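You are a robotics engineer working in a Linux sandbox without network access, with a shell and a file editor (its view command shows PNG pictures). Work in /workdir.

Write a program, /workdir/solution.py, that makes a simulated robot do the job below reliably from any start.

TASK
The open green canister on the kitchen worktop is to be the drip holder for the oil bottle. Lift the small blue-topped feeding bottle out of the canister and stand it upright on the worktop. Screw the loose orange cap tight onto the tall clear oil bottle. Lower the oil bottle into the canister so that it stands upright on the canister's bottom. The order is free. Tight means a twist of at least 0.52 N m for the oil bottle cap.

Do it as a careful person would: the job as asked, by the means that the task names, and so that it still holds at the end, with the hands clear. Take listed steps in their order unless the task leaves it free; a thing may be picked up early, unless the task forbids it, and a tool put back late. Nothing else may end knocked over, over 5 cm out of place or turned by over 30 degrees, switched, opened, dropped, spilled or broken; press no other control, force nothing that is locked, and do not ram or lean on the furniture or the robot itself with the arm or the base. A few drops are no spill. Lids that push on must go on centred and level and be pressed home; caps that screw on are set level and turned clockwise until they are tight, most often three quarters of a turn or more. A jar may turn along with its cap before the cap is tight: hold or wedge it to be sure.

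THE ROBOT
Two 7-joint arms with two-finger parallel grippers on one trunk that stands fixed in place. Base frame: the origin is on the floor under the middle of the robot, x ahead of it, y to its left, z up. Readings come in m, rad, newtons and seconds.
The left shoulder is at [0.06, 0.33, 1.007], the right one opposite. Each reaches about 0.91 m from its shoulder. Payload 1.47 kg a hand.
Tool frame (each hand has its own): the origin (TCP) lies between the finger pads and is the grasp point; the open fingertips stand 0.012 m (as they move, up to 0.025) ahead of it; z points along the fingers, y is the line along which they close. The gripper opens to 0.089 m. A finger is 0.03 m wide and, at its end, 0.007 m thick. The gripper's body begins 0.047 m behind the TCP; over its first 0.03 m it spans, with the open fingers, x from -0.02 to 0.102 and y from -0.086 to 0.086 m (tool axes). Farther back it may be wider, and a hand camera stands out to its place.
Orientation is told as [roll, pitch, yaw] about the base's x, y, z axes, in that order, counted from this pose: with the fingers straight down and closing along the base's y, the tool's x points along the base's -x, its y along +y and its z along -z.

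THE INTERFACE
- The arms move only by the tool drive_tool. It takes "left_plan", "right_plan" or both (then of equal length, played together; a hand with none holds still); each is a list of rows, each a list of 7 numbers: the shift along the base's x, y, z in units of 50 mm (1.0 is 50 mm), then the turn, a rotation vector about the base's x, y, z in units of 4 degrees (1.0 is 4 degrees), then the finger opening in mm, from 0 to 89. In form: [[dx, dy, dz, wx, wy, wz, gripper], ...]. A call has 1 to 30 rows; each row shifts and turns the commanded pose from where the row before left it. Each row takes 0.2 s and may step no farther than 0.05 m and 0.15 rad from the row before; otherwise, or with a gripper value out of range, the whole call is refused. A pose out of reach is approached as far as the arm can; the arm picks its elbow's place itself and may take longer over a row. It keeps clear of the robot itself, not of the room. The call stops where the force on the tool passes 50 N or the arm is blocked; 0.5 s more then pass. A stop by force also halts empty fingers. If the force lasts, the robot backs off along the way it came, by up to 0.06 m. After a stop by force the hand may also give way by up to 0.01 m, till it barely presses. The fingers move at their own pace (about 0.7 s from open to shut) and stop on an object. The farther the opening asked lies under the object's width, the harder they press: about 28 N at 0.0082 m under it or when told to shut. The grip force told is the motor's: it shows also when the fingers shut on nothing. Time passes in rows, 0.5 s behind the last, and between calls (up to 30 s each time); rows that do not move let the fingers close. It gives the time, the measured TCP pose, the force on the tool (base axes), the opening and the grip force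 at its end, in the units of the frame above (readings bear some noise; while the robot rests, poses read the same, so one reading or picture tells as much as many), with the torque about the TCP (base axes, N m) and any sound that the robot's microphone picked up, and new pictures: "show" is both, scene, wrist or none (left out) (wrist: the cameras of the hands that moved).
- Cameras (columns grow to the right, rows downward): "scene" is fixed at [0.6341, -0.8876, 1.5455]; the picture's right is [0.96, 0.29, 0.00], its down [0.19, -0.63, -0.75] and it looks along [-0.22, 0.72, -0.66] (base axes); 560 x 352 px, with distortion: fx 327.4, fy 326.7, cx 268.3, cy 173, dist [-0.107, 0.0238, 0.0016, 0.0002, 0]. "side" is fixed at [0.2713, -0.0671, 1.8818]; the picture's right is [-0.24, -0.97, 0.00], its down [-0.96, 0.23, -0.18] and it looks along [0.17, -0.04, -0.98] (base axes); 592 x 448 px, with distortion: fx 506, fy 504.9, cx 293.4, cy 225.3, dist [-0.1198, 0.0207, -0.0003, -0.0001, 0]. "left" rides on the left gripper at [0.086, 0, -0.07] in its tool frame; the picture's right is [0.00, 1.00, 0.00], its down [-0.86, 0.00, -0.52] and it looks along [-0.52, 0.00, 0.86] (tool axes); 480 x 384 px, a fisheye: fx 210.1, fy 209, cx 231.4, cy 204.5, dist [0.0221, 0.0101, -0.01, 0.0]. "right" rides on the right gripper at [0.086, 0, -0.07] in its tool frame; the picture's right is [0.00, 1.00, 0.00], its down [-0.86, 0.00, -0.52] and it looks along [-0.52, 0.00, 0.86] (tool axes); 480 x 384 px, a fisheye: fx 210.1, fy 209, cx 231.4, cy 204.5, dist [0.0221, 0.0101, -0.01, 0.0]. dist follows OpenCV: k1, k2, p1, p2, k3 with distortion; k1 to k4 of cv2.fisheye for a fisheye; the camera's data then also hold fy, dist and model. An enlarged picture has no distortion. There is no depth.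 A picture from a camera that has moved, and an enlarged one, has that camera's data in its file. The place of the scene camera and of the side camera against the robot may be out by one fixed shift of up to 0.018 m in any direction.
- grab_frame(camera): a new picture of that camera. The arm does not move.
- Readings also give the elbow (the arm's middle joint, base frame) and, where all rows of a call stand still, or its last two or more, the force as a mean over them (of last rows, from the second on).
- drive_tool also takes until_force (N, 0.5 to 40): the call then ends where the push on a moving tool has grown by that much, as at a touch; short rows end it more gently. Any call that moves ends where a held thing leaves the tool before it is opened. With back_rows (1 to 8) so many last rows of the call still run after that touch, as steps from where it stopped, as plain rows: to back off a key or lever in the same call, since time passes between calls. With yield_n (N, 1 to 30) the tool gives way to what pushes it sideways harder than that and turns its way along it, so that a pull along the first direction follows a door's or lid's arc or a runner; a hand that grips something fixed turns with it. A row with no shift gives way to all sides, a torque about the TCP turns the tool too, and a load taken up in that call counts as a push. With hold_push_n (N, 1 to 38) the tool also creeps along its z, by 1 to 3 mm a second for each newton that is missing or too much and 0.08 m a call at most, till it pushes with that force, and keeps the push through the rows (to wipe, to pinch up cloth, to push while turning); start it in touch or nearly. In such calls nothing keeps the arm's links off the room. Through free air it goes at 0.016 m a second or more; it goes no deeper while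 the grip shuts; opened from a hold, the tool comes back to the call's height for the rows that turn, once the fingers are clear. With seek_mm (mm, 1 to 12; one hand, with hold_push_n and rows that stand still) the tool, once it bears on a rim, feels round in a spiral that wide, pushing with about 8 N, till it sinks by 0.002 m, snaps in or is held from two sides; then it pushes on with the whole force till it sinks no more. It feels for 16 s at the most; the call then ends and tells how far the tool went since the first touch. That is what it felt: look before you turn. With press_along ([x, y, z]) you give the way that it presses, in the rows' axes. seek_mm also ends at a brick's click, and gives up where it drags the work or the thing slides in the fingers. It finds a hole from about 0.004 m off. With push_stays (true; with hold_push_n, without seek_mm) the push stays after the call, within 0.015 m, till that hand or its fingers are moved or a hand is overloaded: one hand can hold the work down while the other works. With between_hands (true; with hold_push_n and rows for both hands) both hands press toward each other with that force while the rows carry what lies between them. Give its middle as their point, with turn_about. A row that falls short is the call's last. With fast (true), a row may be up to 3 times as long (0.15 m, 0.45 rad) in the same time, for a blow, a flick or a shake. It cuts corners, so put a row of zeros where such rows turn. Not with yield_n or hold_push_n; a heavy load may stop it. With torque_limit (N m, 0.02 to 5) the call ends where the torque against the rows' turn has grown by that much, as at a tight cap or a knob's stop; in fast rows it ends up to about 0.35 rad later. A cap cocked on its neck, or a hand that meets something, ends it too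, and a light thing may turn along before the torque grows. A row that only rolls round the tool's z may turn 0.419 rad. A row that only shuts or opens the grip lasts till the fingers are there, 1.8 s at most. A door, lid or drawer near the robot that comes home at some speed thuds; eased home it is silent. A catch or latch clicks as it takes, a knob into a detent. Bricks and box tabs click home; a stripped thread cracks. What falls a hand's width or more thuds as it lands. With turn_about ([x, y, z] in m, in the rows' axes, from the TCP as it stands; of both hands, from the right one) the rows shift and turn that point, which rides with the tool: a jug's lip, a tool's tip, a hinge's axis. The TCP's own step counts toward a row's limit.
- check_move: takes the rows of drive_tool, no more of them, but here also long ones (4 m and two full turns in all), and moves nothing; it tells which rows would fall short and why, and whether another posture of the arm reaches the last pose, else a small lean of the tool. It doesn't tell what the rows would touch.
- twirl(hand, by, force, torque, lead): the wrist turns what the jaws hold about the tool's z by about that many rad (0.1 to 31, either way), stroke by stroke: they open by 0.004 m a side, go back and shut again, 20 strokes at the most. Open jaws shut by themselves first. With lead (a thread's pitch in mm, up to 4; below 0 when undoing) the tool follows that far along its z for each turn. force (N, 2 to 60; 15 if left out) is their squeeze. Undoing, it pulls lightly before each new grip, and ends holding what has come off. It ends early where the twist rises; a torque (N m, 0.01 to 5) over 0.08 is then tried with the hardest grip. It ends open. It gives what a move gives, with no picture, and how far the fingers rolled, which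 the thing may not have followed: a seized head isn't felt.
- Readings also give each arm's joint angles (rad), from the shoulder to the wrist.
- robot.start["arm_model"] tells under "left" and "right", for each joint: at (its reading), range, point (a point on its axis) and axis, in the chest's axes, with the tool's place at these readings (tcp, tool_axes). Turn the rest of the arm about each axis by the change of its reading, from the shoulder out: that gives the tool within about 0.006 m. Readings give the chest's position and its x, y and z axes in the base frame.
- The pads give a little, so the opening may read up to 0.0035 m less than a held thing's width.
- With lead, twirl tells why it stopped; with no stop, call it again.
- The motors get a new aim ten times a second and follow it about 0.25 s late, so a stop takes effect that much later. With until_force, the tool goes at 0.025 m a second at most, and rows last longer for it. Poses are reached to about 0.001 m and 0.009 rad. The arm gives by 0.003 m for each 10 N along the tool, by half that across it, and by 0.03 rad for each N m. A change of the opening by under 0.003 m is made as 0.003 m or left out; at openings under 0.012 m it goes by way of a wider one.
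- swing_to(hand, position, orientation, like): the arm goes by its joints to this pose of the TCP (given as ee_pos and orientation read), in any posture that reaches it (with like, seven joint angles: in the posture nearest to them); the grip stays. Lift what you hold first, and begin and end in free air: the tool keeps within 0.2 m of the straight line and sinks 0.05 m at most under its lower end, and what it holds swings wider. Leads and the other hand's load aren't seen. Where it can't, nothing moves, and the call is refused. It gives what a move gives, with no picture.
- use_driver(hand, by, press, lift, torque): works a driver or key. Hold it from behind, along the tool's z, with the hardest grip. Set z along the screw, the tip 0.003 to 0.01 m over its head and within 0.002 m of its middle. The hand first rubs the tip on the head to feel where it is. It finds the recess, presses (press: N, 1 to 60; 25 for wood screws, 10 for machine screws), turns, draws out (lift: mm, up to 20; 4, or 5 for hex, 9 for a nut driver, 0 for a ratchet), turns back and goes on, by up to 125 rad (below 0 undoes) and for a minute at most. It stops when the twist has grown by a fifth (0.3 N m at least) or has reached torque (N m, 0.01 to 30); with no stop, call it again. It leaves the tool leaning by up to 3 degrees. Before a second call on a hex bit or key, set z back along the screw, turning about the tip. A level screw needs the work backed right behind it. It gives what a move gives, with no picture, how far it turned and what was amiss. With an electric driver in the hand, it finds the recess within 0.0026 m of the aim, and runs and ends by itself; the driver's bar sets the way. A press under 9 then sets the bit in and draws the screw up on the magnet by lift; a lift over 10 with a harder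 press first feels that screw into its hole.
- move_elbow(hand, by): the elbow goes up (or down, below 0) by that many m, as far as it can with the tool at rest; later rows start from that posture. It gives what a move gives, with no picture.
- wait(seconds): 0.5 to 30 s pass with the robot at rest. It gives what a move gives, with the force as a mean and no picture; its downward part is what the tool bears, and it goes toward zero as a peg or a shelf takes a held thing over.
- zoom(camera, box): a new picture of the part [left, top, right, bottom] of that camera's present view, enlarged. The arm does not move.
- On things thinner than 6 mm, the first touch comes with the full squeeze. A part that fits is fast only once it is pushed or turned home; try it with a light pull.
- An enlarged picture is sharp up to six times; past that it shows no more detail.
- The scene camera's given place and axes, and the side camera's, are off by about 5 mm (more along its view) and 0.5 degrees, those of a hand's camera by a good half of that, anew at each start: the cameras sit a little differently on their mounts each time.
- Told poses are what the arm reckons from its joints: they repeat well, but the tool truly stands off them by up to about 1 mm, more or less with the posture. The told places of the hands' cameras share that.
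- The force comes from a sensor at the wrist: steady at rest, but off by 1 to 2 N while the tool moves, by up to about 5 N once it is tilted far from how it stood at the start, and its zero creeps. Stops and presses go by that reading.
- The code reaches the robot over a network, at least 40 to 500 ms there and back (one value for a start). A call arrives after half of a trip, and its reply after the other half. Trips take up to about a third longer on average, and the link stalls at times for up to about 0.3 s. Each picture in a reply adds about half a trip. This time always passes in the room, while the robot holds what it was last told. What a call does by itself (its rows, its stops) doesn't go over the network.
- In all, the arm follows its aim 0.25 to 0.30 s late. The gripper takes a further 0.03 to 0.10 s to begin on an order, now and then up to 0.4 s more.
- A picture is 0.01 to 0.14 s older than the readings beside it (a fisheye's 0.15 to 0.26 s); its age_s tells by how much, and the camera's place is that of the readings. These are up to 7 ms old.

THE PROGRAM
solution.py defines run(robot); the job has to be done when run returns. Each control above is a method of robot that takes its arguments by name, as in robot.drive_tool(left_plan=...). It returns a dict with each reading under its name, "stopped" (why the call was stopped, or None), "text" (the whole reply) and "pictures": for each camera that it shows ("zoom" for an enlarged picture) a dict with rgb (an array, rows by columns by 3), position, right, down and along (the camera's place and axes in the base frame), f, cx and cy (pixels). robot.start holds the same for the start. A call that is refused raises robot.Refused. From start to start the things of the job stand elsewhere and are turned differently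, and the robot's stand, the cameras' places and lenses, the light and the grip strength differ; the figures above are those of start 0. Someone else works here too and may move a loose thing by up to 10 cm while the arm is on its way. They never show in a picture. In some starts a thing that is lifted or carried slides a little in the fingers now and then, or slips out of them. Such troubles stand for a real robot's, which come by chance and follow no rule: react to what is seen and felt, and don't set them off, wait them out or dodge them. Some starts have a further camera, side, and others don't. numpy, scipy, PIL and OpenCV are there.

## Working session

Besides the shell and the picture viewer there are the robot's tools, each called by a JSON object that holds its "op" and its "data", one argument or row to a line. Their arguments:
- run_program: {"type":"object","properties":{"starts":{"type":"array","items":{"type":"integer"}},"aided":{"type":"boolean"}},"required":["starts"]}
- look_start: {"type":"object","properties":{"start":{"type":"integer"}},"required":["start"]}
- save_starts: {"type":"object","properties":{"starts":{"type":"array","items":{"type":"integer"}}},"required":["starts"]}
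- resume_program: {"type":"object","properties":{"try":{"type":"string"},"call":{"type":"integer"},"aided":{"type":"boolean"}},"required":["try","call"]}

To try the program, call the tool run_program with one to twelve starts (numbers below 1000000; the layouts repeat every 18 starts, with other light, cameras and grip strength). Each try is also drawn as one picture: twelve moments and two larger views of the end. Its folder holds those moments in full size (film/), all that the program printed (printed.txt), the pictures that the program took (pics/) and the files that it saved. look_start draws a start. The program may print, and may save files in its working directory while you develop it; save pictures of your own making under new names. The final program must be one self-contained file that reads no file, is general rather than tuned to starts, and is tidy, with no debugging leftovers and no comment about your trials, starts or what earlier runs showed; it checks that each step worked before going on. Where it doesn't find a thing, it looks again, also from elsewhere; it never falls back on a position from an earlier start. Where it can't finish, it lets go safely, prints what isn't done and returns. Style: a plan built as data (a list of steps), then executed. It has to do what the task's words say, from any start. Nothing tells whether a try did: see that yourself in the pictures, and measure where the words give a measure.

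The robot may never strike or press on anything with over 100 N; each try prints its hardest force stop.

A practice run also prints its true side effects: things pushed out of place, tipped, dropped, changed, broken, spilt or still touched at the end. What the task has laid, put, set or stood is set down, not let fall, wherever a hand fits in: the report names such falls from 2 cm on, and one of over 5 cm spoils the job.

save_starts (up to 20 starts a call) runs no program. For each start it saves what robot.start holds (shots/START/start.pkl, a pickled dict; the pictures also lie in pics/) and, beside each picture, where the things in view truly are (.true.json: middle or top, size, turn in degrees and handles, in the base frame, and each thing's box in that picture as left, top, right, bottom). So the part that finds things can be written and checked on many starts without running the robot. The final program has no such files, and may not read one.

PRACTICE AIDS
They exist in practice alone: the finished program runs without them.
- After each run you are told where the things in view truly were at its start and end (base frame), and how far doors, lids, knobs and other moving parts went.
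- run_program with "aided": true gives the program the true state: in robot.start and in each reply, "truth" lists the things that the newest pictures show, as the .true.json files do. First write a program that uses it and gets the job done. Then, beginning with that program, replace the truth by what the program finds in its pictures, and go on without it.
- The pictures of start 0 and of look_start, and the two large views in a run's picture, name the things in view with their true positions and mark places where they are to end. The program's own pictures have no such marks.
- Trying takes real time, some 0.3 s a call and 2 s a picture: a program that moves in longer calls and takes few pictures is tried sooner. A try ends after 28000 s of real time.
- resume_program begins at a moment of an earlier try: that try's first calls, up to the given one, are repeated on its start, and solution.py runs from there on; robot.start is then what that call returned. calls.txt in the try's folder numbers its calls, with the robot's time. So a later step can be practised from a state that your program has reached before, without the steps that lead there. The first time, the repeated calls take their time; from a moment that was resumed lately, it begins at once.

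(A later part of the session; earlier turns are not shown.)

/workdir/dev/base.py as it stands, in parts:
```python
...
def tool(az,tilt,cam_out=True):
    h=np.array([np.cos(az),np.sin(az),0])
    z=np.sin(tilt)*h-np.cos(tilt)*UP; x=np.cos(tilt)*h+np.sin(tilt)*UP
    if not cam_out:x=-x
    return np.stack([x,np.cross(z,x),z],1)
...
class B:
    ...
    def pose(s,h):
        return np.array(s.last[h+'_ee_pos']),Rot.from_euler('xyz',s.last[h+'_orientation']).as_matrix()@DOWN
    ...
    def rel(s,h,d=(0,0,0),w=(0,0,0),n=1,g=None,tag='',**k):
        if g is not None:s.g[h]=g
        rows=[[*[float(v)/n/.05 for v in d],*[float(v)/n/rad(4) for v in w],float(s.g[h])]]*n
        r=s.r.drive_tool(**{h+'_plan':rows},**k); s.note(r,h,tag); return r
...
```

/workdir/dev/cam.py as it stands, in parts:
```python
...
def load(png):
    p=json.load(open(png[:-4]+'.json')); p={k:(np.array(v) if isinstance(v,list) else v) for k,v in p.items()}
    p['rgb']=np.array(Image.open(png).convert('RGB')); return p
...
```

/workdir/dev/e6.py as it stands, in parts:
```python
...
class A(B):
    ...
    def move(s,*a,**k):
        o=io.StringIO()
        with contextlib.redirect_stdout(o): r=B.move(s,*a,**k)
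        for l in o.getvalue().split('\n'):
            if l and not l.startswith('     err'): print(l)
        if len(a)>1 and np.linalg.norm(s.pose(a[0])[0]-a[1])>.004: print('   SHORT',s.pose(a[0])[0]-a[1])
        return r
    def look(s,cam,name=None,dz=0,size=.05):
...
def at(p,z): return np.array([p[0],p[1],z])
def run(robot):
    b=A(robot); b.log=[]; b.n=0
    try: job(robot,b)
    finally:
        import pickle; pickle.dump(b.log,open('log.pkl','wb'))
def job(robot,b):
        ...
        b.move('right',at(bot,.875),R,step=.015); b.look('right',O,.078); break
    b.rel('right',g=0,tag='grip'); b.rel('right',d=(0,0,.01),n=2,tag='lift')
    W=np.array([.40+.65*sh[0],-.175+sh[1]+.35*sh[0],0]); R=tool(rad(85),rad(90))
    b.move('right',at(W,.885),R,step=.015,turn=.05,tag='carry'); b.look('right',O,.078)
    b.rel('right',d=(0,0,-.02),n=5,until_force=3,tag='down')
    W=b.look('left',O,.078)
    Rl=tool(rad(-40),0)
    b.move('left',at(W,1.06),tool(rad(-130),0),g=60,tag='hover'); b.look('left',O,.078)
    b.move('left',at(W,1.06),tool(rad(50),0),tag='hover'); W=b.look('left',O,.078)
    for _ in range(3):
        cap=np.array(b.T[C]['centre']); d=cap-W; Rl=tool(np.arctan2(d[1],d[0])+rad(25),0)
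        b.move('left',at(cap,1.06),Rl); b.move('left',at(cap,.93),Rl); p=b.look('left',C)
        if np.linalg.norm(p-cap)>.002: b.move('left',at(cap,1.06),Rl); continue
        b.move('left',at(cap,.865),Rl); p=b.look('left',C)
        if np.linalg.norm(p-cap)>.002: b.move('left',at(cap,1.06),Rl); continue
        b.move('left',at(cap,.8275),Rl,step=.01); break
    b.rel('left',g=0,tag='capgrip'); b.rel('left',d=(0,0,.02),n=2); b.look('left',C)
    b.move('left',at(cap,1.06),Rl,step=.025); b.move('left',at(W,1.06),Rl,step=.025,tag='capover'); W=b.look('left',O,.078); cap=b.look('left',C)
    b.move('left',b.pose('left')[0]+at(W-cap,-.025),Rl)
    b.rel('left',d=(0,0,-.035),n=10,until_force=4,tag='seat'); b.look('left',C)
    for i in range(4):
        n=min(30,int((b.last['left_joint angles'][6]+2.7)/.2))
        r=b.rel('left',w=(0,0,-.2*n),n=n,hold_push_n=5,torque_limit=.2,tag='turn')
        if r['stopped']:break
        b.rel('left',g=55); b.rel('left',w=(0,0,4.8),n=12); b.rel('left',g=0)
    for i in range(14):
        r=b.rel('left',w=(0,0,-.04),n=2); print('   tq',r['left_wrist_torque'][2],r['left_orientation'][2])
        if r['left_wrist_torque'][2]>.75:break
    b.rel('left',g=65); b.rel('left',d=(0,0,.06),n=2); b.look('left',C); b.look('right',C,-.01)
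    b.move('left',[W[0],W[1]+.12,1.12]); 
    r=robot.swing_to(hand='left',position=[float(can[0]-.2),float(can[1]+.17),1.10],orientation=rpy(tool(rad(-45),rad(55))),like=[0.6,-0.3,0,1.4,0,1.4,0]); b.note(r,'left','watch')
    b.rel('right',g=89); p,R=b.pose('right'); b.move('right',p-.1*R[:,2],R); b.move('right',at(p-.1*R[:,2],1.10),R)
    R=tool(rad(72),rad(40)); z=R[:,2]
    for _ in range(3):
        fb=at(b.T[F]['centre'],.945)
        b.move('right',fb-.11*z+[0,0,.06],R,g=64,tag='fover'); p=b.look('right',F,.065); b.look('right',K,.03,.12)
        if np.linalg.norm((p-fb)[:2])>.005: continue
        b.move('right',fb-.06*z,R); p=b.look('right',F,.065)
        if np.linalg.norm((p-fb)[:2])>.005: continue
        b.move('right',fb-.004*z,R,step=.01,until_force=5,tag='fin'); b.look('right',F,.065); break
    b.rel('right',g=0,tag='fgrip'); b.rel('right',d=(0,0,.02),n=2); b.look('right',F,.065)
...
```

```bash
cd /workdir/dev
for s in 1 5; do echo == $s; grep -v -e '^   tq' -e hover -e park -e survey -e watch ../runs/008_start$s/printed.txt | sed -e 's/ q \[[^]]*\]//; s/ M \[[^]]*\]//' | cut -c1-150 | head -24; done; grep -h -A7 '^turn' ../runs/008_start[1-6]/printed.txt | grep -e tq -e turn | sed -e 's/ p \[.*M / /; s/STOP.*//; s/ q \[.*,/ /' | tr '\n' ' ' | sed 's/turn/\nturn/g; s/   tq/,/g'
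```

```text
== 1
   SEEN 7.1 oil bottle cap [0.52, 0.0, 0.81] tilt 0
over right t 11.3 p [0.6413, -0.2334, 1.1202] F [-0.2, 0.3, 0.3] w 0.0888 0.1 
near right t 15.5 p [0.6682, -0.1913, 0.874] F [-0.5, -0.1, 0.2] w 0.0888 0.1 
grip right t 19.1 p [0.7009, -0.1413, 0.8762] F [-0.6, -0.1, 0.3] w 0.0568 26.4 
lift right t 20.1 p [0.7008, -0.1419, 0.8854] F [-0.4, 0.0, -1.5] w 0.0568 26.4 
carry right t 24.1 p [0.4644, -0.0883, 0.8855] F [-0.3, -0.1, -1.3] w 0.0568 26.0 
   SEEN 24.1 oil bottle [0.464, -0.088, 0.908] tilt 0
down right t 25.7 p [0.465, -0.0883, 0.876] F [-1.1, 0.0, 0.4] w 0.0568 26.3 STOP stopped in row 4 (right hand): the force on the tool changed by as m
   SEEN 25.7 oil bottle [0.465, -0.088, 0.899] tilt 0
capgrip left t 43.0 p [0.5193, 0.0008, 0.8265] F [-0.1, 0.0, 0.3] w 0.0412 28.1 
   SEEN 44.0 oil bottle cap [0.519, 0.0, 0.83] tilt 0
capover left t 48.4 p [0.4642, -0.0878, 1.0591] F [-0.2, 0.2, -0.1] w 0.0412 27.8 
   SEEN 48.4 oil bottle cap [0.464, -0.088, 1.044] tilt 0
seat left t 51.2 p [0.4663, -0.0884, 1.0243] F [-0.1, 0.4, 0.5] w 0.0412 28.2 STOP stopped in row 6 (left hand): the force on the tool changed by as m
   SEEN 51.2 oil bottle cap [0.466, -0.089, 1.008] tilt 1
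turn left t 56.8 p [0.4654, -0.0882, 1.0097] F [-3.1, 1.6, 5.2] w 0.0412 27.5 
turn left t 66.6 p [0.4653, -0.0876, 1.0061] F [-1.6, 1.1, 0.8] w 0.0416 27.3 STOP stopped in row 14 (left hand): the torque grew by the amount asked;
   SEEN 74.7 oil bottle cap [0.466, -0.088, 0.992] tilt 0
fover right t 84.9 p [0.6688, -0.0577, 1.0886] F [-0.7, 0.5, 0.3] w 0.064 0.1 
fin right t 89.9 p [0.6897, 0.0076, 0.948] F [-0.6, 0.0, 0.3] w 0.064 0.1 
fgrip right t 91.5 p [0.6892, 0.0077, 0.9478] F [-0.5, 0.0, -0.1] w 0.046 28.0 
   SEEN 93.2 feeding bottle [0.695, 0.011, 0.88] tilt 3
fup right t 95.6 p [0.6892, 0.007, 1.1027] F [-0.3, 0.4, -1.0] w 0.042 28.0 
   SEEN 95.6 feeding bottle [0.695, 0.01, 1.014] tilt 3
== 5
over right t 12.4 p [0.4402, -0.5285, 1.1212] F [-0.7, -0.2, 0.6] w 0.0889 0.0 
near right t 17.1 p [0.4459, -0.4783, 0.8756] F [-0.7, -0.8, 1.0] w 0.0889 0.1 
grip right t 21.4 p [0.4539, -0.419, 0.8743] F [-0.7, -1.1, 0.9] w 0.0562 26.0 
lift right t 22.4 p [0.4541, -0.419, 0.8842] F [-0.4, -0.6, -0.4] w 0.0562 25.9 
carry right t 26.7 p [0.4329, -0.158, 0.884] F [-0.5, -0.7, -0.5] w 0.0562 24.7 
   SEEN 26.7 oil bottle [0.433, -0.159, 0.905] tilt 1
down right t 28.5 p [0.4325, -0.1581, 0.8778] F [-1.1, -0.5, 1.3] w 0.0562 25.6 STOP stopped in row 4 (right hand): the force on the tool changed by a
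   SEEN 28.5 oil bottle [0.433, -0.159, 0.899] tilt 1
capgrip left t 48.2 p [0.4702, -0.0501, 0.8272] F [0.2, 0.0, 0.1] w 0.041 26.3 
   SEEN 49.3 oil bottle cap [0.471, -0.051, 0.83] tilt 0
capover left t 54.0 p [0.4327, -0.1595, 1.0618] F [0.4, -0.1, 0.2] w 0.041 27.0 
   SEEN 54.0 oil bottle cap [0.432, -0.16, 1.044] tilt 1
seat left t 57.8 p [0.433, -0.159, 1.0251] F [0.3, 0.0, 0.3] w 0.041 26.4 STOP stopped in row 6 (left hand): the force on the tool changed by as much 
   SEEN 57.8 oil bottle cap [0.433, -0.159, 1.008] tilt 0
turn left t 64.2 p [0.4321, -0.1585, 1.009] F [0.1, 0.2, 4.0] w 0.041 26.4 
turn left t 71.4 p [0.433, -0.1582, 1.0047] F [0.0, 0.9, 0.8] w 0.0407 26.1 STOP stopped in row 5 (left hand): the torque grew by the amount asked; th
   SEEN 80.3 oil bottle [0.433, -0.158, 0.899] tilt 0
   SEEN 80.3 oil bottle cap [0.433, -0.158, 0.992] tilt 0
fover right t 96.0 p [0.6174, -0.1074, 1.0899] F [-0.4, -0.4, 0.4] w 0.0637 0.1 
fin right t 102.4 p [0.6391, -0.0421, 0.9478] F [-0.3, -0.1, 0.4] w 0.0637 0.0 
fgrip right t 104.4 p [0.6392, -0.0425, 0.9481] F [-0.4, -0.6, 0.5] w 0.0461 26.6 
   SEEN 105.5 feeding bottle [0.64, -0.04, 0.899] tilt 1
fup right t 108.2 p [0.6394, -0.0432, 1.1029] F [-0.2, -0.3, 0.0] w 0.0461 26.9 
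   SEEN 108.2 feeding bottle [0.64, -0.04, 1.034] tilt 1

turn left t 56.8 [0.05, 0.08, 0.05] w 0.0412 27.5  -2.4]  
turn left t 66.6 [0.01, 0.05, -0.46] w 0.0416 27.3  -0.115]  , 0.04 2.136 , 0.46 2.107 , 0.53 2.07 , 0.62 2.031 , 0.69 1.997 , 0.78 1.956 
turn left t 50.6 [0.0, 0.09, 0.04] w 0.0416 28.0  -2.574]  
turn left t 57.5 [0.03, 0.03, -0.42] w 0.0416 28.2  1.182]  , -0.04 -2.262 , 0.45 -2.29 , 0.52 -2.328 , 0.61 -2.367 , 0.68 -2.401 , 0.77 -2.442 
turn left t 60.3 [0.04, 0.11, -0.46] w 0.0413 27.5  -1.632]  , 0.3 0.416 , 0.49 0.368 , 0.57 0.326 , 0.65 0.29 , 0.75 0.25 , 0.82 0.211 
turn left t 72.8 [0.1, 0.06, -0.46] w 0.0411 28.3  -1.913]  , 0.23 0.199 , 0.5 0.154 , 0.6 0.105 , 0.68 0.07 , 0.77 0.028 
turn left t 64.2 [0.01, 0.01, 0.02] w 0.041 26.4  -2.388]  
turn left t 71.4 [-0.02, 0.05, -0.48] w 0.0407 26.1  1.644]  , 0.08 -2.454 , 0.49 -2.482 , 0.52 -2.517 , 0.65 -2.556 , 0.74 -2.599 , 0.81 -2.637 
turn left t 62.0 [0.06, -0.01, -0.47] w 0.0416 28.1  -1.349]  , 0.13 0.602 , 0.51 0.555 , 0.6 0.516 , 0.67 0.475 , 0.74 0.435 , 0.86 0.393 
```

```bash
cd /workdir/dev
python3 - <<'E'
s=open('e6.py').read()
s=s.replace("""    try: job(robot,b)
    finally:""","""    out=open('out.txt','w')
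    try:
        with contextlib.redirect_stdout(out): job(robot,b)
    finally:
        out.close()""")
s=s.replace("b.move('left',at(W,1.06),tool(rad(50),0),tag='hover')","b.move('left',at(W,1.06),tool(rad(-40),0)); b.move('left',at(W,1.06),tool(rad(50),0),tag='hover')")
s=s.replace("Rl=tool(np.arctan2(d[1],d[0])+rad(25),0)","Rl=tool(np.clip(np.arctan2(d[1],d[0])+rad(25),rad(20),rad(105)),0)")
s=s.replace("n=min(30,int(","n=min(30,max(1,int(").replace("+2.7)/.2))","+2.7)/.2)))")
i=s.index("    R=tool(rad(72),rad(40))")
s=s[:i]+'''    R=tool(rad(60),rad(28)); z=R[:,2]
    for _ in range(3):
        fb=at(b.T[F]['centre'],.934)
        b.move('right',fb-.06*z+[0,0,.10],R,g=58,tag='fover'); p=b.look('right',F,.065); b.look('right',K,.03,.12)
        if np.linalg.norm((p-fb)[:2])>.005: continue
        b.move('right',fb+[0,0,.058],R); p=b.look('right',F,.065)
        if np.linalg.norm((p-fb)[:2])>.005: continue
        b.move('right',fb,R,step=.01,until_force=5,tag='fin'); b.look('right',F,.065); b.look('right',K,.03,.12); break
    b.rel('right',g=0,tag='fgrip')
    for k in range(4):
        b.rel('right',d=(0,0,.045),n=3,tag='fup'); b.look('right',F,.065) if k%2 else b.look('left',F,0,.1)
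    S=np.array([.56,-.30,0])+sh; p=b.pose('right')[0]
    b.move('right',at(S,p[2]),R,step=.02,tag='fcarry'); b.look('right',F,.065)
    b.move('right',at(S,1.0),R,step=.02,tag='flower'); b.look('right',F,.065); b.rel('right',d=(0,0,-.08),n=16,until_force=3,tag='fdown'); b.rel('right',g=80)
    p=b.pose('right')[0]; b.move('right',p+[0,0,.10],R); b.look('right',F,.065)
    R=tool(rad(78),rad(65)); z=R[:,2]; h=at(z,0)/np.linalg.norm(z[:2])
    for _ in range(3):
        c=at(b.T[O]['centre'],.95)
        b.move('right',c-.10*h+[0,0,.10],R,g=85,tag='oover'); p=b.look('right',O,.09)
        if np.linalg.norm((p-c)[:2])>.005: continue
        b.move('right',c-.06*h+[0,0,.02],R); p=b.look('right',O,.09)
        if np.linalg.norm((p-c)[:2])>.005: continue
        b.move('right',c,R,step=.012,tag='oin'); b.look('right',O,.07); break
    b.rel('right',g=0,tag='ogrip')
    for k in range(4):
        b.rel('right',d=(0,0,.05),n=3,tag='oup'); b.look('right',O,.07) if k%2 else b.look('left',O,0,.14)
    can=b.look('left',K,.03,.12)
    b.move('right',at(can,1.15),R,step=.02,tag='ocarry'); b.look('right',K,.06,.09); can=b.look('left',K,.03,.12); b.look('right',O,.07)
    b.move('right',at(can,1.15),R,step=.02)
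    b.move('right',at(can,1.02),R,step=.01,until_force=4,tag='olower'); b.look('right',O,.07); b.rel('right',d=(0,0,-.075),n=15,until_force=3,tag='odown'); b.rel('right',g=70,tag='open')
    p=b.pose('right')[0]; b.move('right',p+[0,0,.03],R); b.move('right',p-.10*h+[0,0,.07],R); b.look('right',O,.05,.1); b.look('left',O,.05,.1)
'''
open('e7.py','w').write(s)
E
cat base.py e7.py > ../solution.py
```

```text
(no output)
```

{"op": "run_program", "data": {
  "starts": [1,5,7,8,9,10,11,12,13,14,15,16],
  "aided": true
}}

```text
start 1: the program ran to its end; ended at 132 s after 152 calls; force stops 0; side effects: none; picture: runs/009_start1/film.png
truly, at the start (base frame, m): feeding bottle middle [0.69, 0.01, 0.879], turned -90.0 degrees; terrazzo worktop top [0.61, -0.18, 0.8], turned -90.0 degrees; oil bottle middle [0.701, -0.141, 0.899], turned 121.0 degrees; canister middle [0.69, 0.01, 0.871], turned -90.0 degrees
truly, at the end (base frame, m): feeding bottle middle [0.661, -0.25, 0.875], turned -90.0 degrees; terrazzo worktop top [0.61, -0.18, 0.8], turned -90.0 degrees; oil bottle middle [0.69, 0.01, 0.903], turned 152.0 degrees; canister middle [0.69, 0.01, 0.871], turned -90.0 degrees; oil bottle cap middle [0.69, 0.01, 0.996], turned 6.0 degrees; steel fork middle [0.825, 0.05, 0.889], turned -161.0 degrees; rice paddle middle [0.86, 0.04, 0.899], turned 0.0 degrees; cutlery holder middle [0.85, 0.047, 0.85], turned -90.0 degrees; egg middle [0.857, -0.193, 0.823], turned -5.0 degrees; egg middle [0.856, -0.239, 0.823], turned -2.0 degrees; egg dish middle [0.85, -0.24, 0.816], turned -90.0 degrees; training cup middle [0.931, 0.087, 0.946], turned -12.0 degrees; egg middle [0.856, -0.285, 0.823], turned 0.0 degrees; canister lid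 middle [0.93, -0.07, 0.805], turned -90.0 degrees; chilli box lid middle [0.975, -0.185, 0.896], turned -90.0 degrees; chilli box middle [0.975, -0.185, 0.849], turned -90.0 degrees

start 5: the program ran to its end; ended at 158 s after 156 calls; force stops 0; side effects: none; picture: runs/009_start5/film.png
truly, at the start (base frame, m): feeding bottle middle [0.64, -0.04, 0.879], turned -90.0 degrees; terrazzo worktop top [0.56, -0.23, 0.8], turned -90.0 degrees; oil bottle middle [0.454, -0.419, 0.899], turned -141.0 degrees; canister middle [0.64, -0.04, 0.871], turned -90.0 degrees; oil bottle cap middle [0.47, -0.05, 0.81], turned -90.0 degrees
truly, at the end (base frame, m): feeding bottle middle [0.611, -0.3, 0.875], turned -90.0 degrees; terrazzo worktop top [0.56, -0.23, 0.8], turned -90.0 degrees; oil bottle middle [0.64, -0.038, 0.903], turned -146.0 degrees; canister middle [0.64, -0.04, 0.871], turned -90.0 degrees; oil bottle cap middle [0.64, -0.038, 0.996], turned -66.0 degrees; steel fork middle [0.775, 0.0, 0.889], turned -161.0 degrees; rice paddle middle [0.81, -0.01, 0.899], turned 0.0 degrees; cutlery holder middle [0.8, -0.003, 0.85], turned -90.0 degrees; egg middle [0.807, -0.243, 0.823], turned -5.0 degrees; egg middle [0.806, -0.289, 0.823], turned -2.0 degrees; egg dish middle [0.8, -0.29, 0.816], turned -90.0 degrees; training cup middle [0.881, 0.037, 0.946], turned -12.0 degrees; egg middle [0.806, -0.335, 0.823], turned 0.0 degrees; canister lid middle [0.88, -0.12, 0.805], turned -90.0 degrees; chilli box lid middle [0.925, -0.235, 0.896], turned -90.0 degrees; chilli box middle [0.925, -0.235, 0.849], turned -90.0 degrees
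truly, parts that move: rice cooker lever slides from 0 (shut) to 18 (open) mm: -0 at the start, -0 to -0 on the way, -0 at the end

start 7: the program ran to its end; ended at 166 s after 151 calls; force stops 0; side effects: none; picture: runs/009_start7/film.png
truly, at the start (base frame, m): feeding bottle middle [0.64, -0.04, 0.879], turned -90.0 degrees; terrazzo worktop top [0.56, -0.23, 0.8], turned -90.0 degrees; oil bottle middle [0.474, -0.448, 0.899], turned -104.0 degrees; canister middle [0.64, -0.04, 0.871], turned -90.0 degrees
truly, at the end (base frame, m): feeding bottle middle [0.611, -0.299, 0.875], turned -90.0 degrees; terrazzo worktop top [0.56, -0.23, 0.8], turned -90.0 degrees; oil bottle middle [0.641, -0.039, 0.903], turned -100.0 degrees; canister middle [0.64, -0.04, 0.871], turned -90.0 degrees; oil bottle cap middle [0.641, -0.039, 0.996], turned 11.0 degrees; steel fork middle [0.775, 0.0, 0.889], turned -161.0 degrees; rice paddle middle [0.81, -0.01, 0.899], turned 0.0 degrees; cutlery holder middle [0.8, -0.003, 0.85], turned -90.0 degrees; egg middle [0.807, -0.243, 0.823], turned -5.0 degrees; egg middle [0.807, -0.289, 0.823], turned -2.0 degrees; egg dish middle [0.8, -0.29, 0.816], turned -90.0 degrees; training cup middle [0.881, 0.037, 0.946], turned -12.0 degrees; egg middle [0.806, -0.335, 0.823], turned 0.0 degrees; canister lid middle [0.88, -0.12, 0.805], turned -90.0 degrees; chilli box lid middle [0.925, -0.235, 0.896], turned -90.0 degrees; chilli box middle [0.925, -0.235, 0.849], turned -90.0 degrees
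truly, parts that move: rice cooker lever slides from 0 (shut) to 18 (open) mm: -0 at the start, -0 to -0 on the way, -0 at the end; back burner knob turns from 0 (shut) to 160 (open) degrees: 0 at the start, 0 to 0 on the way, 0 at the end

start 8: the program ran to its end; ended at 134 s after 152 calls; force stops 0; side effects: none; picture: runs/009_start8/film.png
truly, at the start (base frame, m): feeding bottle middle [0.64, -0.04, 0.879], turned -90.0 degrees; terrazzo worktop top [0.56, -0.23, 0.8], turned -90.0 degrees; oil bottle middle [0.49, -0.138, 0.899], turned -41.0 degrees; canister middle [0.64, -0.04, 0.871], turned -90.0 degrees; oil bottle cap middle [0.47, -0.05, 0.81], turned -90.0 degrees
truly, at the end (base frame, m): feeding bottle middle [0.611, -0.299, 0.875], turned -91.0 degrees; terrazzo worktop top [0.56, -0.23, 0.8], turned -90.0 degrees; oil bottle middle [0.642, -0.039, 0.903], turned -34.0 degrees; canister middle [0.64, -0.04, 0.871], turned -90.0 degrees; oil bottle cap middle [0.642, -0.039, 0.996], turned 10.0 degrees; steel fork middle [0.775, 0.0, 0.889], turned -161.0 degrees; rice paddle middle [0.81, -0.01, 0.899], turned 0.0 degrees; cutlery holder middle [0.8, -0.003, 0.85], turned -90.0 degrees; egg middle [0.807, -0.243, 0.823], turned -5.0 degrees; egg middle [0.807, -0.289, 0.823], turned -2.0 degrees; egg dish middle [0.8, -0.29, 0.816], turned -90.0 degrees; training cup middle [0.881, 0.037, 0.946], turned -12.0 degrees; egg middle [0.806, -0.335, 0.823], turned 0.0 degrees; canister lid middle [0.88, -0.12, 0.805], turned -90.0 degrees; chilli box lid middle [0.925, -0.235, 0.896], turned -90.0 degrees; chilli box middle [0.925, -0.235, 0.849], turned -90.0 degrees

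start 9: the program ran to its end; ended at 178 s after 158 calls; force stops 0; side effects: none; picture: runs/009_start9/film.png
truly, at the start (base frame, m): feeding bottle middle [0.69, 0.01, 0.879], turned -90.0 degrees; terrazzo worktop top [0.61, -0.18, 0.8], turned -90.0 degrees; oil bottle middle [0.491, -0.172, 0.899], turned 159.0 degrees; canister middle [0.69, 0.01, 0.871], turned -90.0 degrees
truly, at the end (base frame, m): feeding bottle middle [0.66, -0.251, 0.875], turned -93.0 degrees; terrazzo worktop top [0.61, -0.18, 0.8], turned -90.0 degrees; oil bottle middle [0.691, 0.01, 0.903], turned 158.0 degrees; canister middle [0.69, 0.01, 0.871], turned -90.0 degrees; oil bottle cap middle [0.691, 0.01, 0.996], turned -104.0 degrees; steel fork middle [0.825, 0.05, 0.889], turned -161.0 degrees; rice paddle middle [0.86, 0.04, 0.899], turned 0.0 degrees; cutlery holder middle [0.85, 0.047, 0.85], turned -90.0 degrees; egg middle [0.857, -0.193, 0.823], turned -5.0 degrees; egg middle [0.856, -0.239, 0.823], turned -2.0 degrees; egg dish middle [0.85, -0.24, 0.816], turned -90.0 degrees; training cup middle [0.931, 0.087, 0.946], turned -12.0 degrees; egg middle [0.856, -0.285, 0.823], turned 0.0 degrees; canister lid middle [0.93, -0.07, 0.805], turned -90.0 degrees; chilli box lid middle [0.975, -0.185, 0.896], turned -90.0 degrees; chilli box middle [0.975, -0.185, 0.849], turned -90.0 degrees

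start 10: the program ran to its end; ended at 206 s after 156 calls; force stops 0; side effects: none; picture: runs/009_start10/film.png
truly, at the start (base frame, m): feeding bottle middle [0.64, 0.01, 0.879], turned -90.0 degrees; terrazzo worktop top [0.56, -0.18, 0.8], turned -90.0 degrees; oil bottle middle [0.627, -0.161, 0.899], turned -12.0 degrees; canister middle [0.64, 0.01, 0.871], turned -90.0 degrees; oil bottle cap middle [0.47, 0.0, 0.81], turned -90.0 degrees
truly, at the end (base frame, m): feeding bottle middle [0.61, -0.248, 0.875], turned -90.0 degrees; terrazzo worktop top [0.56, -0.18, 0.8], turned -90.0 degrees; oil bottle middle [0.64, 0.011, 0.903], turned 10.0 degrees; canister middle [0.64, 0.01, 0.871], turned -90.0 degrees; oil bottle cap middle [0.64, 0.011, 0.996], turned -146.0 degrees; steel fork middle [0.775, 0.05, 0.889], turned -161.0 degrees; rice paddle middle [0.81, 0.04, 0.899], turned 0.0 degrees; cutlery holder middle [0.8, 0.047, 0.85], turned -90.0 degrees; egg middle [0.807, -0.193, 0.823], turned -5.0 degrees; egg middle [0.806, -0.239, 0.823], turned -2.0 degrees; egg dish middle [0.8, -0.24, 0.816], turned -90.0 degrees; training cup middle [0.881, 0.087, 0.946], turned -12.0 degrees; egg middle [0.806, -0.285, 0.823], turned 0.0 degrees; canister lid middle [0.88, -0.07, 0.805], turned -90.0 degrees; chilli box lid middle [0.925, -0.185, 0.896], turned -90.0 degrees; chilli box middle [0.925, -0.185, 0.849], turned -90.0 degrees

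start 11: the program ran to its end; ended at 160 s after 149 calls; force stops 0; side effects: none; picture: runs/009_start11/film.png
truly, at the start (base frame, m): feeding bottle middle [0.69, -0.04, 0.879], turned -90.0 degrees; terrazzo worktop top [0.61, -0.23, 0.8], turned -90.0 degrees; oil bottle middle [0.639, -0.329, 0.899], turned -2.0 degrees; canister middle [0.69, -0.04, 0.871], turned -90.0 degrees
truly, at the end (base frame, m): feeding bottle middle [0.661, -0.299, 0.875], turned -90.0 degrees; terrazzo worktop top [0.61, -0.23, 0.8], turned -90.0 degrees; oil bottle middle [0.691, -0.039, 0.903], turned 14.0 degrees; canister middle [0.69, -0.04, 0.871], turned -90.0 degrees; oil bottle cap middle [0.691, -0.039, 0.996], turned 1.0 degrees; steel fork middle [0.825, 0.0, 0.889], turned -161.0 degrees; rice paddle middle [0.86, -0.01, 0.899], turned 0.0 degrees; cutlery holder middle [0.85, -0.003, 0.85], turned -90.0 degrees; egg middle [0.857, -0.243, 0.823], turned -5.0 degrees; egg middle [0.856, -0.289, 0.823], turned -2.0 degrees; egg dish middle [0.85, -0.29, 0.816], turned -90.0 degrees; training cup middle [0.931, 0.037, 0.946], turned -12.0 degrees; egg middle [0.856, -0.335, 0.823], turned 0.0 degrees; canister lid middle [0.93, -0.12, 0.805], turned -90.0 degrees; chilli box lid middle [0.975, -0.235, 0.896], turned -90.0 degrees; chilli box middle [0.975, -0.235, 0.849], turned -90.0 degrees
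truly, parts that move: rice cooker lever slides from 0 (shut) to 18 (open) mm: -0 at the start, -0 to -0 on the way, -0 at the end

start 12: the program ran to its end; ended at 150 s after 151 calls; force stops 0; side effects: none; picture: runs/009_start12/film.png
truly, at the start (base frame, m): feeding bottle middle [0.59, -0.04, 0.879], turned -90.0 degrees; terrazzo worktop top [0.51, -0.23, 0.8], turned -90.0 degrees; oil bottle middle [0.471, -0.419, 0.899], turned 116.0 degrees; canister middle [0.59, -0.04, 0.871], turned -90.0 degrees; oil bottle cap middle [0.42, -0.05, 0.81], turned -90.0 degrees
truly, at the end (base frame, m): feeding bottle middle [0.561, -0.299, 0.875], turned -92.0 degrees; terrazzo worktop top [0.51, -0.23, 0.8], turned -90.0 degrees; oil bottle middle [0.59, -0.04, 0.903], turned 120.0 degrees; canister middle [0.59, -0.04, 0.871], turned -90.0 degrees; oil bottle cap middle [0.59, -0.04, 0.996], turned 10.0 degrees; steel fork middle [0.725, 0.0, 0.889], turned -161.0 degrees; rice paddle middle [0.76, -0.01, 0.899], turned 0.0 degrees; cutlery holder middle [0.75, -0.003, 0.85], turned -90.0 degrees; egg middle [0.757, -0.243, 0.823], turned -5.0 degrees; egg middle [0.756, -0.289, 0.823], turned -2.0 degrees; egg dish middle [0.75, -0.29, 0.816], turned -90.0 degrees; training cup middle [0.831, 0.037, 0.946], turned -12.0 degrees; egg middle [0.756, -0.335, 0.823], turned 0.0 degrees; canister lid middle [0.83, -0.12, 0.805], turned -90.0 degrees; chilli box lid middle [0.875, -0.235, 0.896], turned -90.0 degrees; chilli box middle [0.875, -0.235, 0.849], turned -90.0 degrees
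truly, parts that move: rice cooker lever slides from 0 (shut) to 18 (open) mm: -0 at the start, -0 to -0 on the way, -0 at the end; rice cooker lid turns from 0 (shut) to 88 (open) degrees: -0 at the start, -0 to -0 on the way, -0 at the end

start 13: the program ran to its end; ended at 147 s after 152 calls; force stops 0; side effects: none; picture: runs/009_start13/film.png
truly, at the start (base frame, m): feeding bottle middle [0.64, 0.01, 0.879], turned -90.0 degrees; terrazzo worktop top [0.56, -0.18, 0.8], turned -90.0 degrees; oil bottle middle [0.642, -0.401, 0.899], turned 63.0 degrees; canister middle [0.64, 0.01, 0.871], turned -90.0 degrees; oil bottle cap middle [0.47, 0.0, 0.81], turned -90.0 degrees
truly, at the end (base frame, m): feeding bottle middle [0.61, -0.25, 0.875], turned -91.0 degrees; terrazzo worktop top [0.56, -0.18, 0.8], turned -90.0 degrees; oil bottle middle [0.641, 0.011, 0.903], turned 85.0 degrees; canister middle [0.64, 0.01, 0.871], turned -90.0 degrees; oil bottle cap middle [0.641, 0.011, 0.996], turned 9.0 degrees; steel fork middle [0.775, 0.05, 0.889], turned -161.0 degrees; rice paddle middle [0.81, 0.04, 0.899], turned 0.0 degrees; cutlery holder middle [0.8, 0.047, 0.85], turned -90.0 degrees; egg middle [0.807, -0.193, 0.823], turned -5.0 degrees; egg middle [0.806, -0.239, 0.823], turned -2.0 degrees; egg dish middle [0.8, -0.24, 0.816], turned -90.0 degrees; training cup middle [0.881, 0.087, 0.946], turned -12.0 degrees; egg middle [0.806, -0.285, 0.823], turned 0.0 degrees; canister lid middle [0.88, -0.07, 0.805], turned -90.0 degrees; chilli box lid middle [0.925, -0.185, 0.896], turned -90.0 degrees; chilli box middle [0.925, -0.185, 0.849], turned -90.0 degrees
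truly, parts that move: rice cooker lever slides from 0 (shut) to 18 (open) mm: -0 at the start, -0 to -0 on the way, -0 at the end

start 14: the program ran to its end; ended at 164 s after 153 calls; force stops 0; side effects: none; picture: runs/009_start14/film.png
truly, at the start (base frame, m): feeding bottle middle [0.59, -0.04, 0.879], turned -90.0 degrees; terrazzo worktop top [0.51, -0.23, 0.8], turned -90.0 degrees; oil bottle middle [0.406, -0.132, 0.899], turned -12.0 degrees; canister middle [0.59, -0.04, 0.871], turned -90.0 degrees; oil bottle cap middle [0.42, -0.05, 0.81], turned -90.0 degrees; drinking glass middle [0.74, 0.22, 1.291], turned -90.0 degrees; soup bowl middle [0.78, 0.07, 1.272], turned -90.0 degrees
truly, at the end (base frame, m): feeding bottle middle [0.561, -0.299, 0.875], turned -89.0 degrees; terrazzo worktop top [0.51, -0.23, 0.8], turned -90.0 degrees; oil bottle middle [0.589, -0.04, 0.903], turned -20.0 degrees; canister middle [0.59, -0.04, 0.871], turned -90.0 degrees; oil bottle cap middle [0.589, -0.04, 0.996], turned 4.0 degrees; steel fork middle [0.725, 0.0, 0.889], turned -161.0 degrees; rice paddle middle [0.76, -0.01, 0.899], turned 0.0 degrees; cutlery holder middle [0.75, -0.003, 0.85], turned -90.0 degrees; egg middle [0.757, -0.243, 0.823], turned -5.0 degrees; egg middle [0.756, -0.289, 0.823], turned -2.0 degrees; egg dish middle [0.75, -0.29, 0.816], turned -90.0 degrees; training cup middle [0.831, 0.037, 0.946], turned -12.0 degrees; egg middle [0.756, -0.335, 0.823], turned 0.0 degrees; canister lid middle [0.83, -0.12, 0.805], turned -90.0 degrees; chilli box lid middle [0.875, -0.235, 0.896], turned -90.0 degrees; chilli box middle [0.875, -0.235, 0.849], turned -90.0 degrees

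start 15: the program ran to its end; ended at 176 s after 152 calls; force stops 0; side effects: none; picture: runs/009_start15/film.png
truly, at the start (base frame, m): feeding bottle middle [0.69, 0.01, 0.879], turned -90.0 degrees; terrazzo worktop top [0.61, -0.18, 0.8], turned -90.0 degrees; oil bottle middle [0.627, -0.172, 0.899], turned -126.0 degrees; canister middle [0.69, 0.01, 0.871], turned -90.0 degrees; oil bottle cap middle [0.52, 0.0, 0.81], turned -90.0 degrees
truly, at the end (base frame, m): feeding bottle middle [0.659, -0.25, 0.875], turned -90.0 degrees; terrazzo worktop top [0.61, -0.18, 0.8], turned -90.0 degrees; oil bottle middle [0.69, 0.01, 0.903], turned -114.0 degrees; canister middle [0.69, 0.01, 0.871], turned -90.0 degrees; oil bottle cap middle [0.69, 0.01, 0.996], turned 0.0 degrees; steel fork middle [0.825, 0.05, 0.889], turned -161.0 degrees; rice paddle middle [0.86, 0.04, 0.899], turned 0.0 degrees; cutlery holder middle [0.85, 0.047, 0.85], turned -90.0 degrees; egg middle [0.857, -0.193, 0.823], turned -5.0 degrees; egg middle [0.857, -0.239, 0.823], turned -2.0 degrees; egg dish middle [0.85, -0.24, 0.816], turned -90.0 degrees; training cup middle [0.931, 0.087, 0.946], turned -12.0 degrees; egg middle [0.856, -0.285, 0.823], turned 0.0 degrees; canister lid middle [0.93, -0.07, 0.805], turned -90.0 degrees; chilli box lid middle [0.975, -0.185, 0.896], turned -90.0 degrees; chilli box middle [0.975, -0.185, 0.849], turned -90.0 degrees

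start 16: the program ran to its end; ended at 144 s after 151 calls; force stops 0; side effects: none; picture: runs/009_start16/film.png
truly, at the start (base frame, m): feeding bottle middle [0.69, 0.01, 0.879], turned -90.0 degrees; terrazzo worktop top [0.61, -0.18, 0.8], turned -90.0 degrees; oil bottle middle [0.622, -0.275, 0.899], turned 128.0 degrees; canister middle [0.69, 0.01, 0.871], turned -90.0 degrees
truly, at the end (base frame, m): feeding bottle middle [0.662, -0.25, 0.875], turned -90.0 degrees; terrazzo worktop top [0.61, -0.18, 0.8], turned -90.0 degrees; oil bottle middle [0.691, 0.009, 0.903], turned 146.0 degrees; canister middle [0.69, 0.01, 0.871], turned -90.0 degrees; oil bottle cap middle [0.691, 0.009, 0.996], turned 10.0 degrees; steel fork middle [0.825, 0.05, 0.889], turned -161.0 degrees; rice paddle middle [0.86, 0.04, 0.899], turned 0.0 degrees; cutlery holder middle [0.85, 0.047, 0.85], turned -90.0 degrees; egg middle [0.857, -0.193, 0.823], turned -5.0 degrees; egg middle [0.856, -0.239, 0.823], turned -2.0 degrees; egg dish middle [0.85, -0.24, 0.816], turned -90.0 degrees; training cup middle [0.931, 0.087, 0.946], turned -12.0 degrees; egg middle [0.856, -0.285, 0.823], turned 0.0 degrees; canister lid middle [0.93, -0.07, 0.805], turned -90.0 degrees; chilli box lid middle [0.975, -0.185, 0.896], turned -90.0 degrees; chilli box middle [0.975, -0.185, 0.849], turned -90.0 degrees
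```

```bash
cd /workdir/dev; cat > slides.py <<'E'
import pickle,glob,sys,numpy as np
for d in sorted(glob.glob('../runs/009_start*'),key=lambda s:int(s.split('start')[1])):
    L=pickle.load(open(d+'/log.pkl','rb')); out=[]
    prev={}
    for k,e in enumerate(L):
        if e['kind']!='plain':continue
        for n,t in e['truth'].items():
            if n not in('oil bottle','oil bottle cap','canister','feeding bottle'):continue
            c=np.array(t['centre'])
            if n in prev and np.linalg.norm(c-prev[n])>.015 and abs(c[2]-prev[n][2])<.002 and c[2]<.9005 and n!='oil bottle cap' or (n=='oil bottle cap' and n in prev and c[2]<.815 and np.linalg.norm(c-prev[n])>.005): out.append((k,n,(c-prev[n]).round(3).tolist()))
            prev[n]=c
    txt=open(d+'/out.txt').read().split('\n')
    g=lambda tag:[(float(l.split('p [')[1].split(']')[0].split(',')[2]),float(l.split(' w ')[1].split()[0])) for l in txt if l.startswith(tag+' ')]
    print(d[8:],out,'down',g('down'),'seat',g('seat'),'f',g('fgrip'),g('fdown'),'o',g('ogrip'),g('odown'),'SHORT' if any('SHORT' in l for l in txt) else '')
E
python3 slides.py; for s in 1 5; do sed -n '/^fgrip/,$p' ../runs/009_start$s/out.txt | grep -v 'bottle cap'| sed -e 's/ q \[[^]]*\]//; s/ M \[[^]]*\]//; s/ right t//; s/STOP.*/STOP/' | cut -c1-100 | tr -s ' ' | paste -sd' ' | sed 's/ SEEN [0-9.]* [a-z]* bottle/ ->/g; s/ \([fo][a-z]*\) \([0-9]\)/\n\1 \2/g' | grep -v -e over -e open; done
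```

```text
009_start1 [] down [(0.8768, 0.0568)] seat [(1.0077, 0.0412)] f [(0.9328, 0.0492)] [(0.929, 0.0492)] o [(0.9509, 0.056)] [(0.955, 0.0552)] 
009_start5 [] down [(0.8757, 0.0562)] seat [(1.0255, 0.041)] f [(0.9344, 0.0493)] [(0.9305, 0.0493)] o [(0.9514, 0.0572)] [(0.9573, 0.0565)] 
009_start7 [] down [(0.8749, 0.057)] seat [(1.012, 0.0413)] f [(0.9343, 0.0493)] [(0.9302, 0.0493)] o [(0.9502, 0.057)] [(0.9542, 0.057)] 
009_start8 [] down [(0.8747, 0.0572)] seat [(1.0123, 0.0411)] f [(0.9341, 0.0491)] [(0.9298, 0.0491)] o [(0.9495, 0.0572)] [(0.9539, 0.0572)] 
009_start9 [] down [(0.8761, 0.0568)] seat [(1.0205, 0.0412)] f [(0.9318, 0.0493)] [(0.9372, 0.0487)] o [(0.9504, 0.0571)] [(0.9544, 0.0571)] 
009_start10 [] down [(0.8755, 0.0556)] seat [(1.026, 0.0412)] f [(0.9334, 0.0491)] [(0.9295, 0.0491)] o [(0.9505, 0.0568)] [(0.954, 0.0568)] 
009_start11 [] down [(0.8762, 0.0568)] seat [(1.0113, 0.0412)] f [(0.9343, 0.0493)] [(0.9326, 0.0493)] o [(0.9505, 0.0571)] [(0.9562, 0.0571)] SHORT
009_start12 [] down [(0.8759, 0.0568)] seat [(1.0115, 0.0415)] f [(0.9334, 0.0493)] [(0.9314, 0.0487)] o [(0.9506, 0.056)] [(0.9543, 0.056)] 
009_start13 [] down [(0.8763, 0.058)] seat [(1.0123, 0.0412)] f [(0.9339, 0.0492)] [(0.9298, 0.0492)] o [(0.9498, 0.0576)] [(0.9534, 0.0576)] 
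009_start14 [] down [(0.8749, 0.0564)] seat [(1.0117, 0.0417)] f [(0.9334, 0.0492)] [(0.9295, 0.0492)] o [(0.9504, 0.0567)] [(0.9545, 0.0567)] 
009_start15 [] down [(0.8762, 0.0568)] seat [(1.0086, 0.0413)] f [(0.9349, 0.0493)] [(0.931, 0.0493)] o [(0.9503, 0.0573)] [(0.9543, 0.0568)] 
009_start16 [] down [(0.8752, 0.0575)] seat [(1.0119, 0.0412)] f [(0.9349, 0.0492)] [(0.9311, 0.0492)] o [(0.951, 0.0573)] [(0.9554, 0.0573)] 
fgrip 85.0 p [0.6902, 0.0101, 0.9328] F [-0.3, 0.4, 0.2] w 0.0492 28.1 
fup 86.2 p [0.69, 0.0108, 0.9777] F [0.1, 0.5, -1.1] w 0.0492 27.9   -> [0.69, 0.01, 0.924] tilt 0
fup 87.6 p [0.6903, 0.0102, 1.0224] F [-0.3, 0.2, -0.4] w 0.0492 27.9   -> [0.69, 0.01, 0.969] tilt 0
fup 88.9 p [0.6901, 0.0108, 1.0674] F [-0.4, 0.6, -0.6] w 0.0492 27.9   -> [0.69, 0.01, 1.014] tilt 0
fup 90.3 p [0.6904, 0.0098, 1.1126] F [-0.3, 0.4, -0.3] w 0.0492 28.0   -> [0.69, 0.01, 1.059] tilt 0
fcarry 93.8 p [0.6591, -0.2499, 1.1124] F [-0.2, 0.7, -0.1] w 0.0492 27.4   -> [0.659, -0.25, 1.058] tilt 1
flower 95.8 p [0.6608, -0.2507, 1.0008] F [-0.3, 0.3, -0.3] w 0.0492 28.1   -> [0.661, -0.251, 0.947] tilt 0
fdown 99.8 p [0.6604, -0.2499, 0.929] F [-0.4, 0.3, 0.1] w 0.0492 27.2 STOP  -> [0.661, -0.25, 0.875] tilt 0
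oin 107.3 p [0.4644, -0.0875, 0.9503] F [-0.6, 0.0, -0.1] w 0.0848 0.0 
ogrip 109.2 p [0.4654, -0.0883, 0.9509] F [-0.9, -0.4, 2.9] w 0.056 27.7 
oup 110.4 p [0.4647, -0.088, 1.0003] F [-0.5, 0.1, -1.7] w 0.056 27.3   -> [0.465, -0.088, 0.948] tilt 0
oup 111.7 p [0.4646, -0.0877, 1.0507] F [-0.5, -0.2, -1.6] w 0.056 27.1   -> [0.465, -0.087, 0.999] tilt 0
oup 113.1 p [0.4648, -0.0879, 1.1007] F [-0.5, 0.0, -1.8] w 0.056 27.5   -> [0.465, -0.087, 1.049] tilt 0
oup 114.5 p [0.465, -0.0874, 1.1514] F [-0.5, 0.2, -1.8] w 0.056 27.8   -> [0.465, -0.087, 1.099] tilt 0
ocarry 118.0 p [0.6901, 0.0101, 1.15] F [-0.6, -0.4, -1.5] w 0.0552 25.6   -> [0.69, 0.009, 1.097] tilt 0
olower 125.1 p [0.6899, 0.0099, 1.0202] F [-0.4, -0.1, -1.1] w 0.0552 25.7   -> [0.69, 0.009, 0.968] tilt 0
odown 128.9 p [0.6898, 0.0104, 0.955] F [-0.7, 0.0, 0.4] w 0.0552 25.8 STOP
fgrip 102.0 p [0.6394, -0.04, 0.9344] F [-0.5, -0.3, 0.4] w 0.0493 27.0 
fup 103.4 p [0.6399, -0.0403, 0.9794] F [-0.6, -0.4, -0.2] w 0.0493 26.8   -> [0.64, -0.04, 0.924] tilt 0
fup 105.2 p [0.6395, -0.0403, 1.0236] F [-0.2, 0.1, -0.4] w 0.0493 26.8   -> [0.64, -0.04, 0.969] tilt 0
fup 107.0 p [0.6397, -0.0401, 1.0692] F [-0.5, -0.1, -0.2] w 0.0493 26.6   -> [0.64, -0.04, 1.014] tilt 0
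fup 108.9 p [0.6397, -0.0402, 1.1142] F [-0.3, -0.2, -0.2] w 0.0493 26.7   -> [0.64, -0.04, 1.059] tilt 0
fcarry 112.9 p [0.6101, -0.3006, 1.1141] F [-0.1, -0.1, 0.0] w 0.0493 26.9   -> [0.61, -0.301, 1.059] tilt 0
flower 115.2 p [0.6104, -0.2993, 0.9997] F [-0.5, 0.1, 0.3] w 0.0493 27.1   -> [0.61, -0.299, 0.944] tilt 0
fdown 119.5 p [0.6106, -0.2997, 0.9305] F [-0.1, -0.3, 0.5] w 0.0493 27.3 STOP  -> [0.611, -0.3, 0.875] tilt 0
oin 128.6 p [0.4328, -0.1581, 0.951] F [-0.7, -0.6, 0.8] w 0.085 0.0 
ogrip 130.8 p [0.4329, -0.1578, 0.9514] F [-0.3, -1.4, 3.5] w 0.0572 25.4 
oup 132.0 p [0.4335, -0.1576, 1.0007] F [-0.6, -0.5, -1.0] w 0.0565 23.9   -> [0.433, -0.159, 0.948] tilt 1
oup 133.8 p [0.4336, -0.1581, 1.051] F [-0.8, -0.7, -1.0] w 0.0565 24.1   -> [0.433, -0.159, 0.999] tilt 1
oup 135.6 p [0.4331, -0.158, 1.1009] F [-0.8, -0.8, -0.9] w 0.0565 24.3   -> [0.433, -0.159, 1.048] tilt 1
oup 137.3 p [0.4332, -0.1572, 1.1511] F [-0.8, -0.5, -0.9] w 0.0565 23.9   -> [0.433, -0.159, 1.098] tilt 1
ocarry 141.4 p [0.6398, -0.0403, 1.1501] F [-0.7, -0.6, -0.7] w 0.0565 23.1   -> [0.639, -0.041, 1.096] tilt 1
olower 149.5 p [0.6398, -0.0396, 1.0198] F [-0.6, -0.6, -0.6] w 0.0565 23.2   -> [0.64, -0.041, 0.966] tilt 2
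odown 153.6 p [0.6391, -0.0394, 0.9573] F [-0.5, -0.3, 0.8] w 0.0565 23.0 STOP
```

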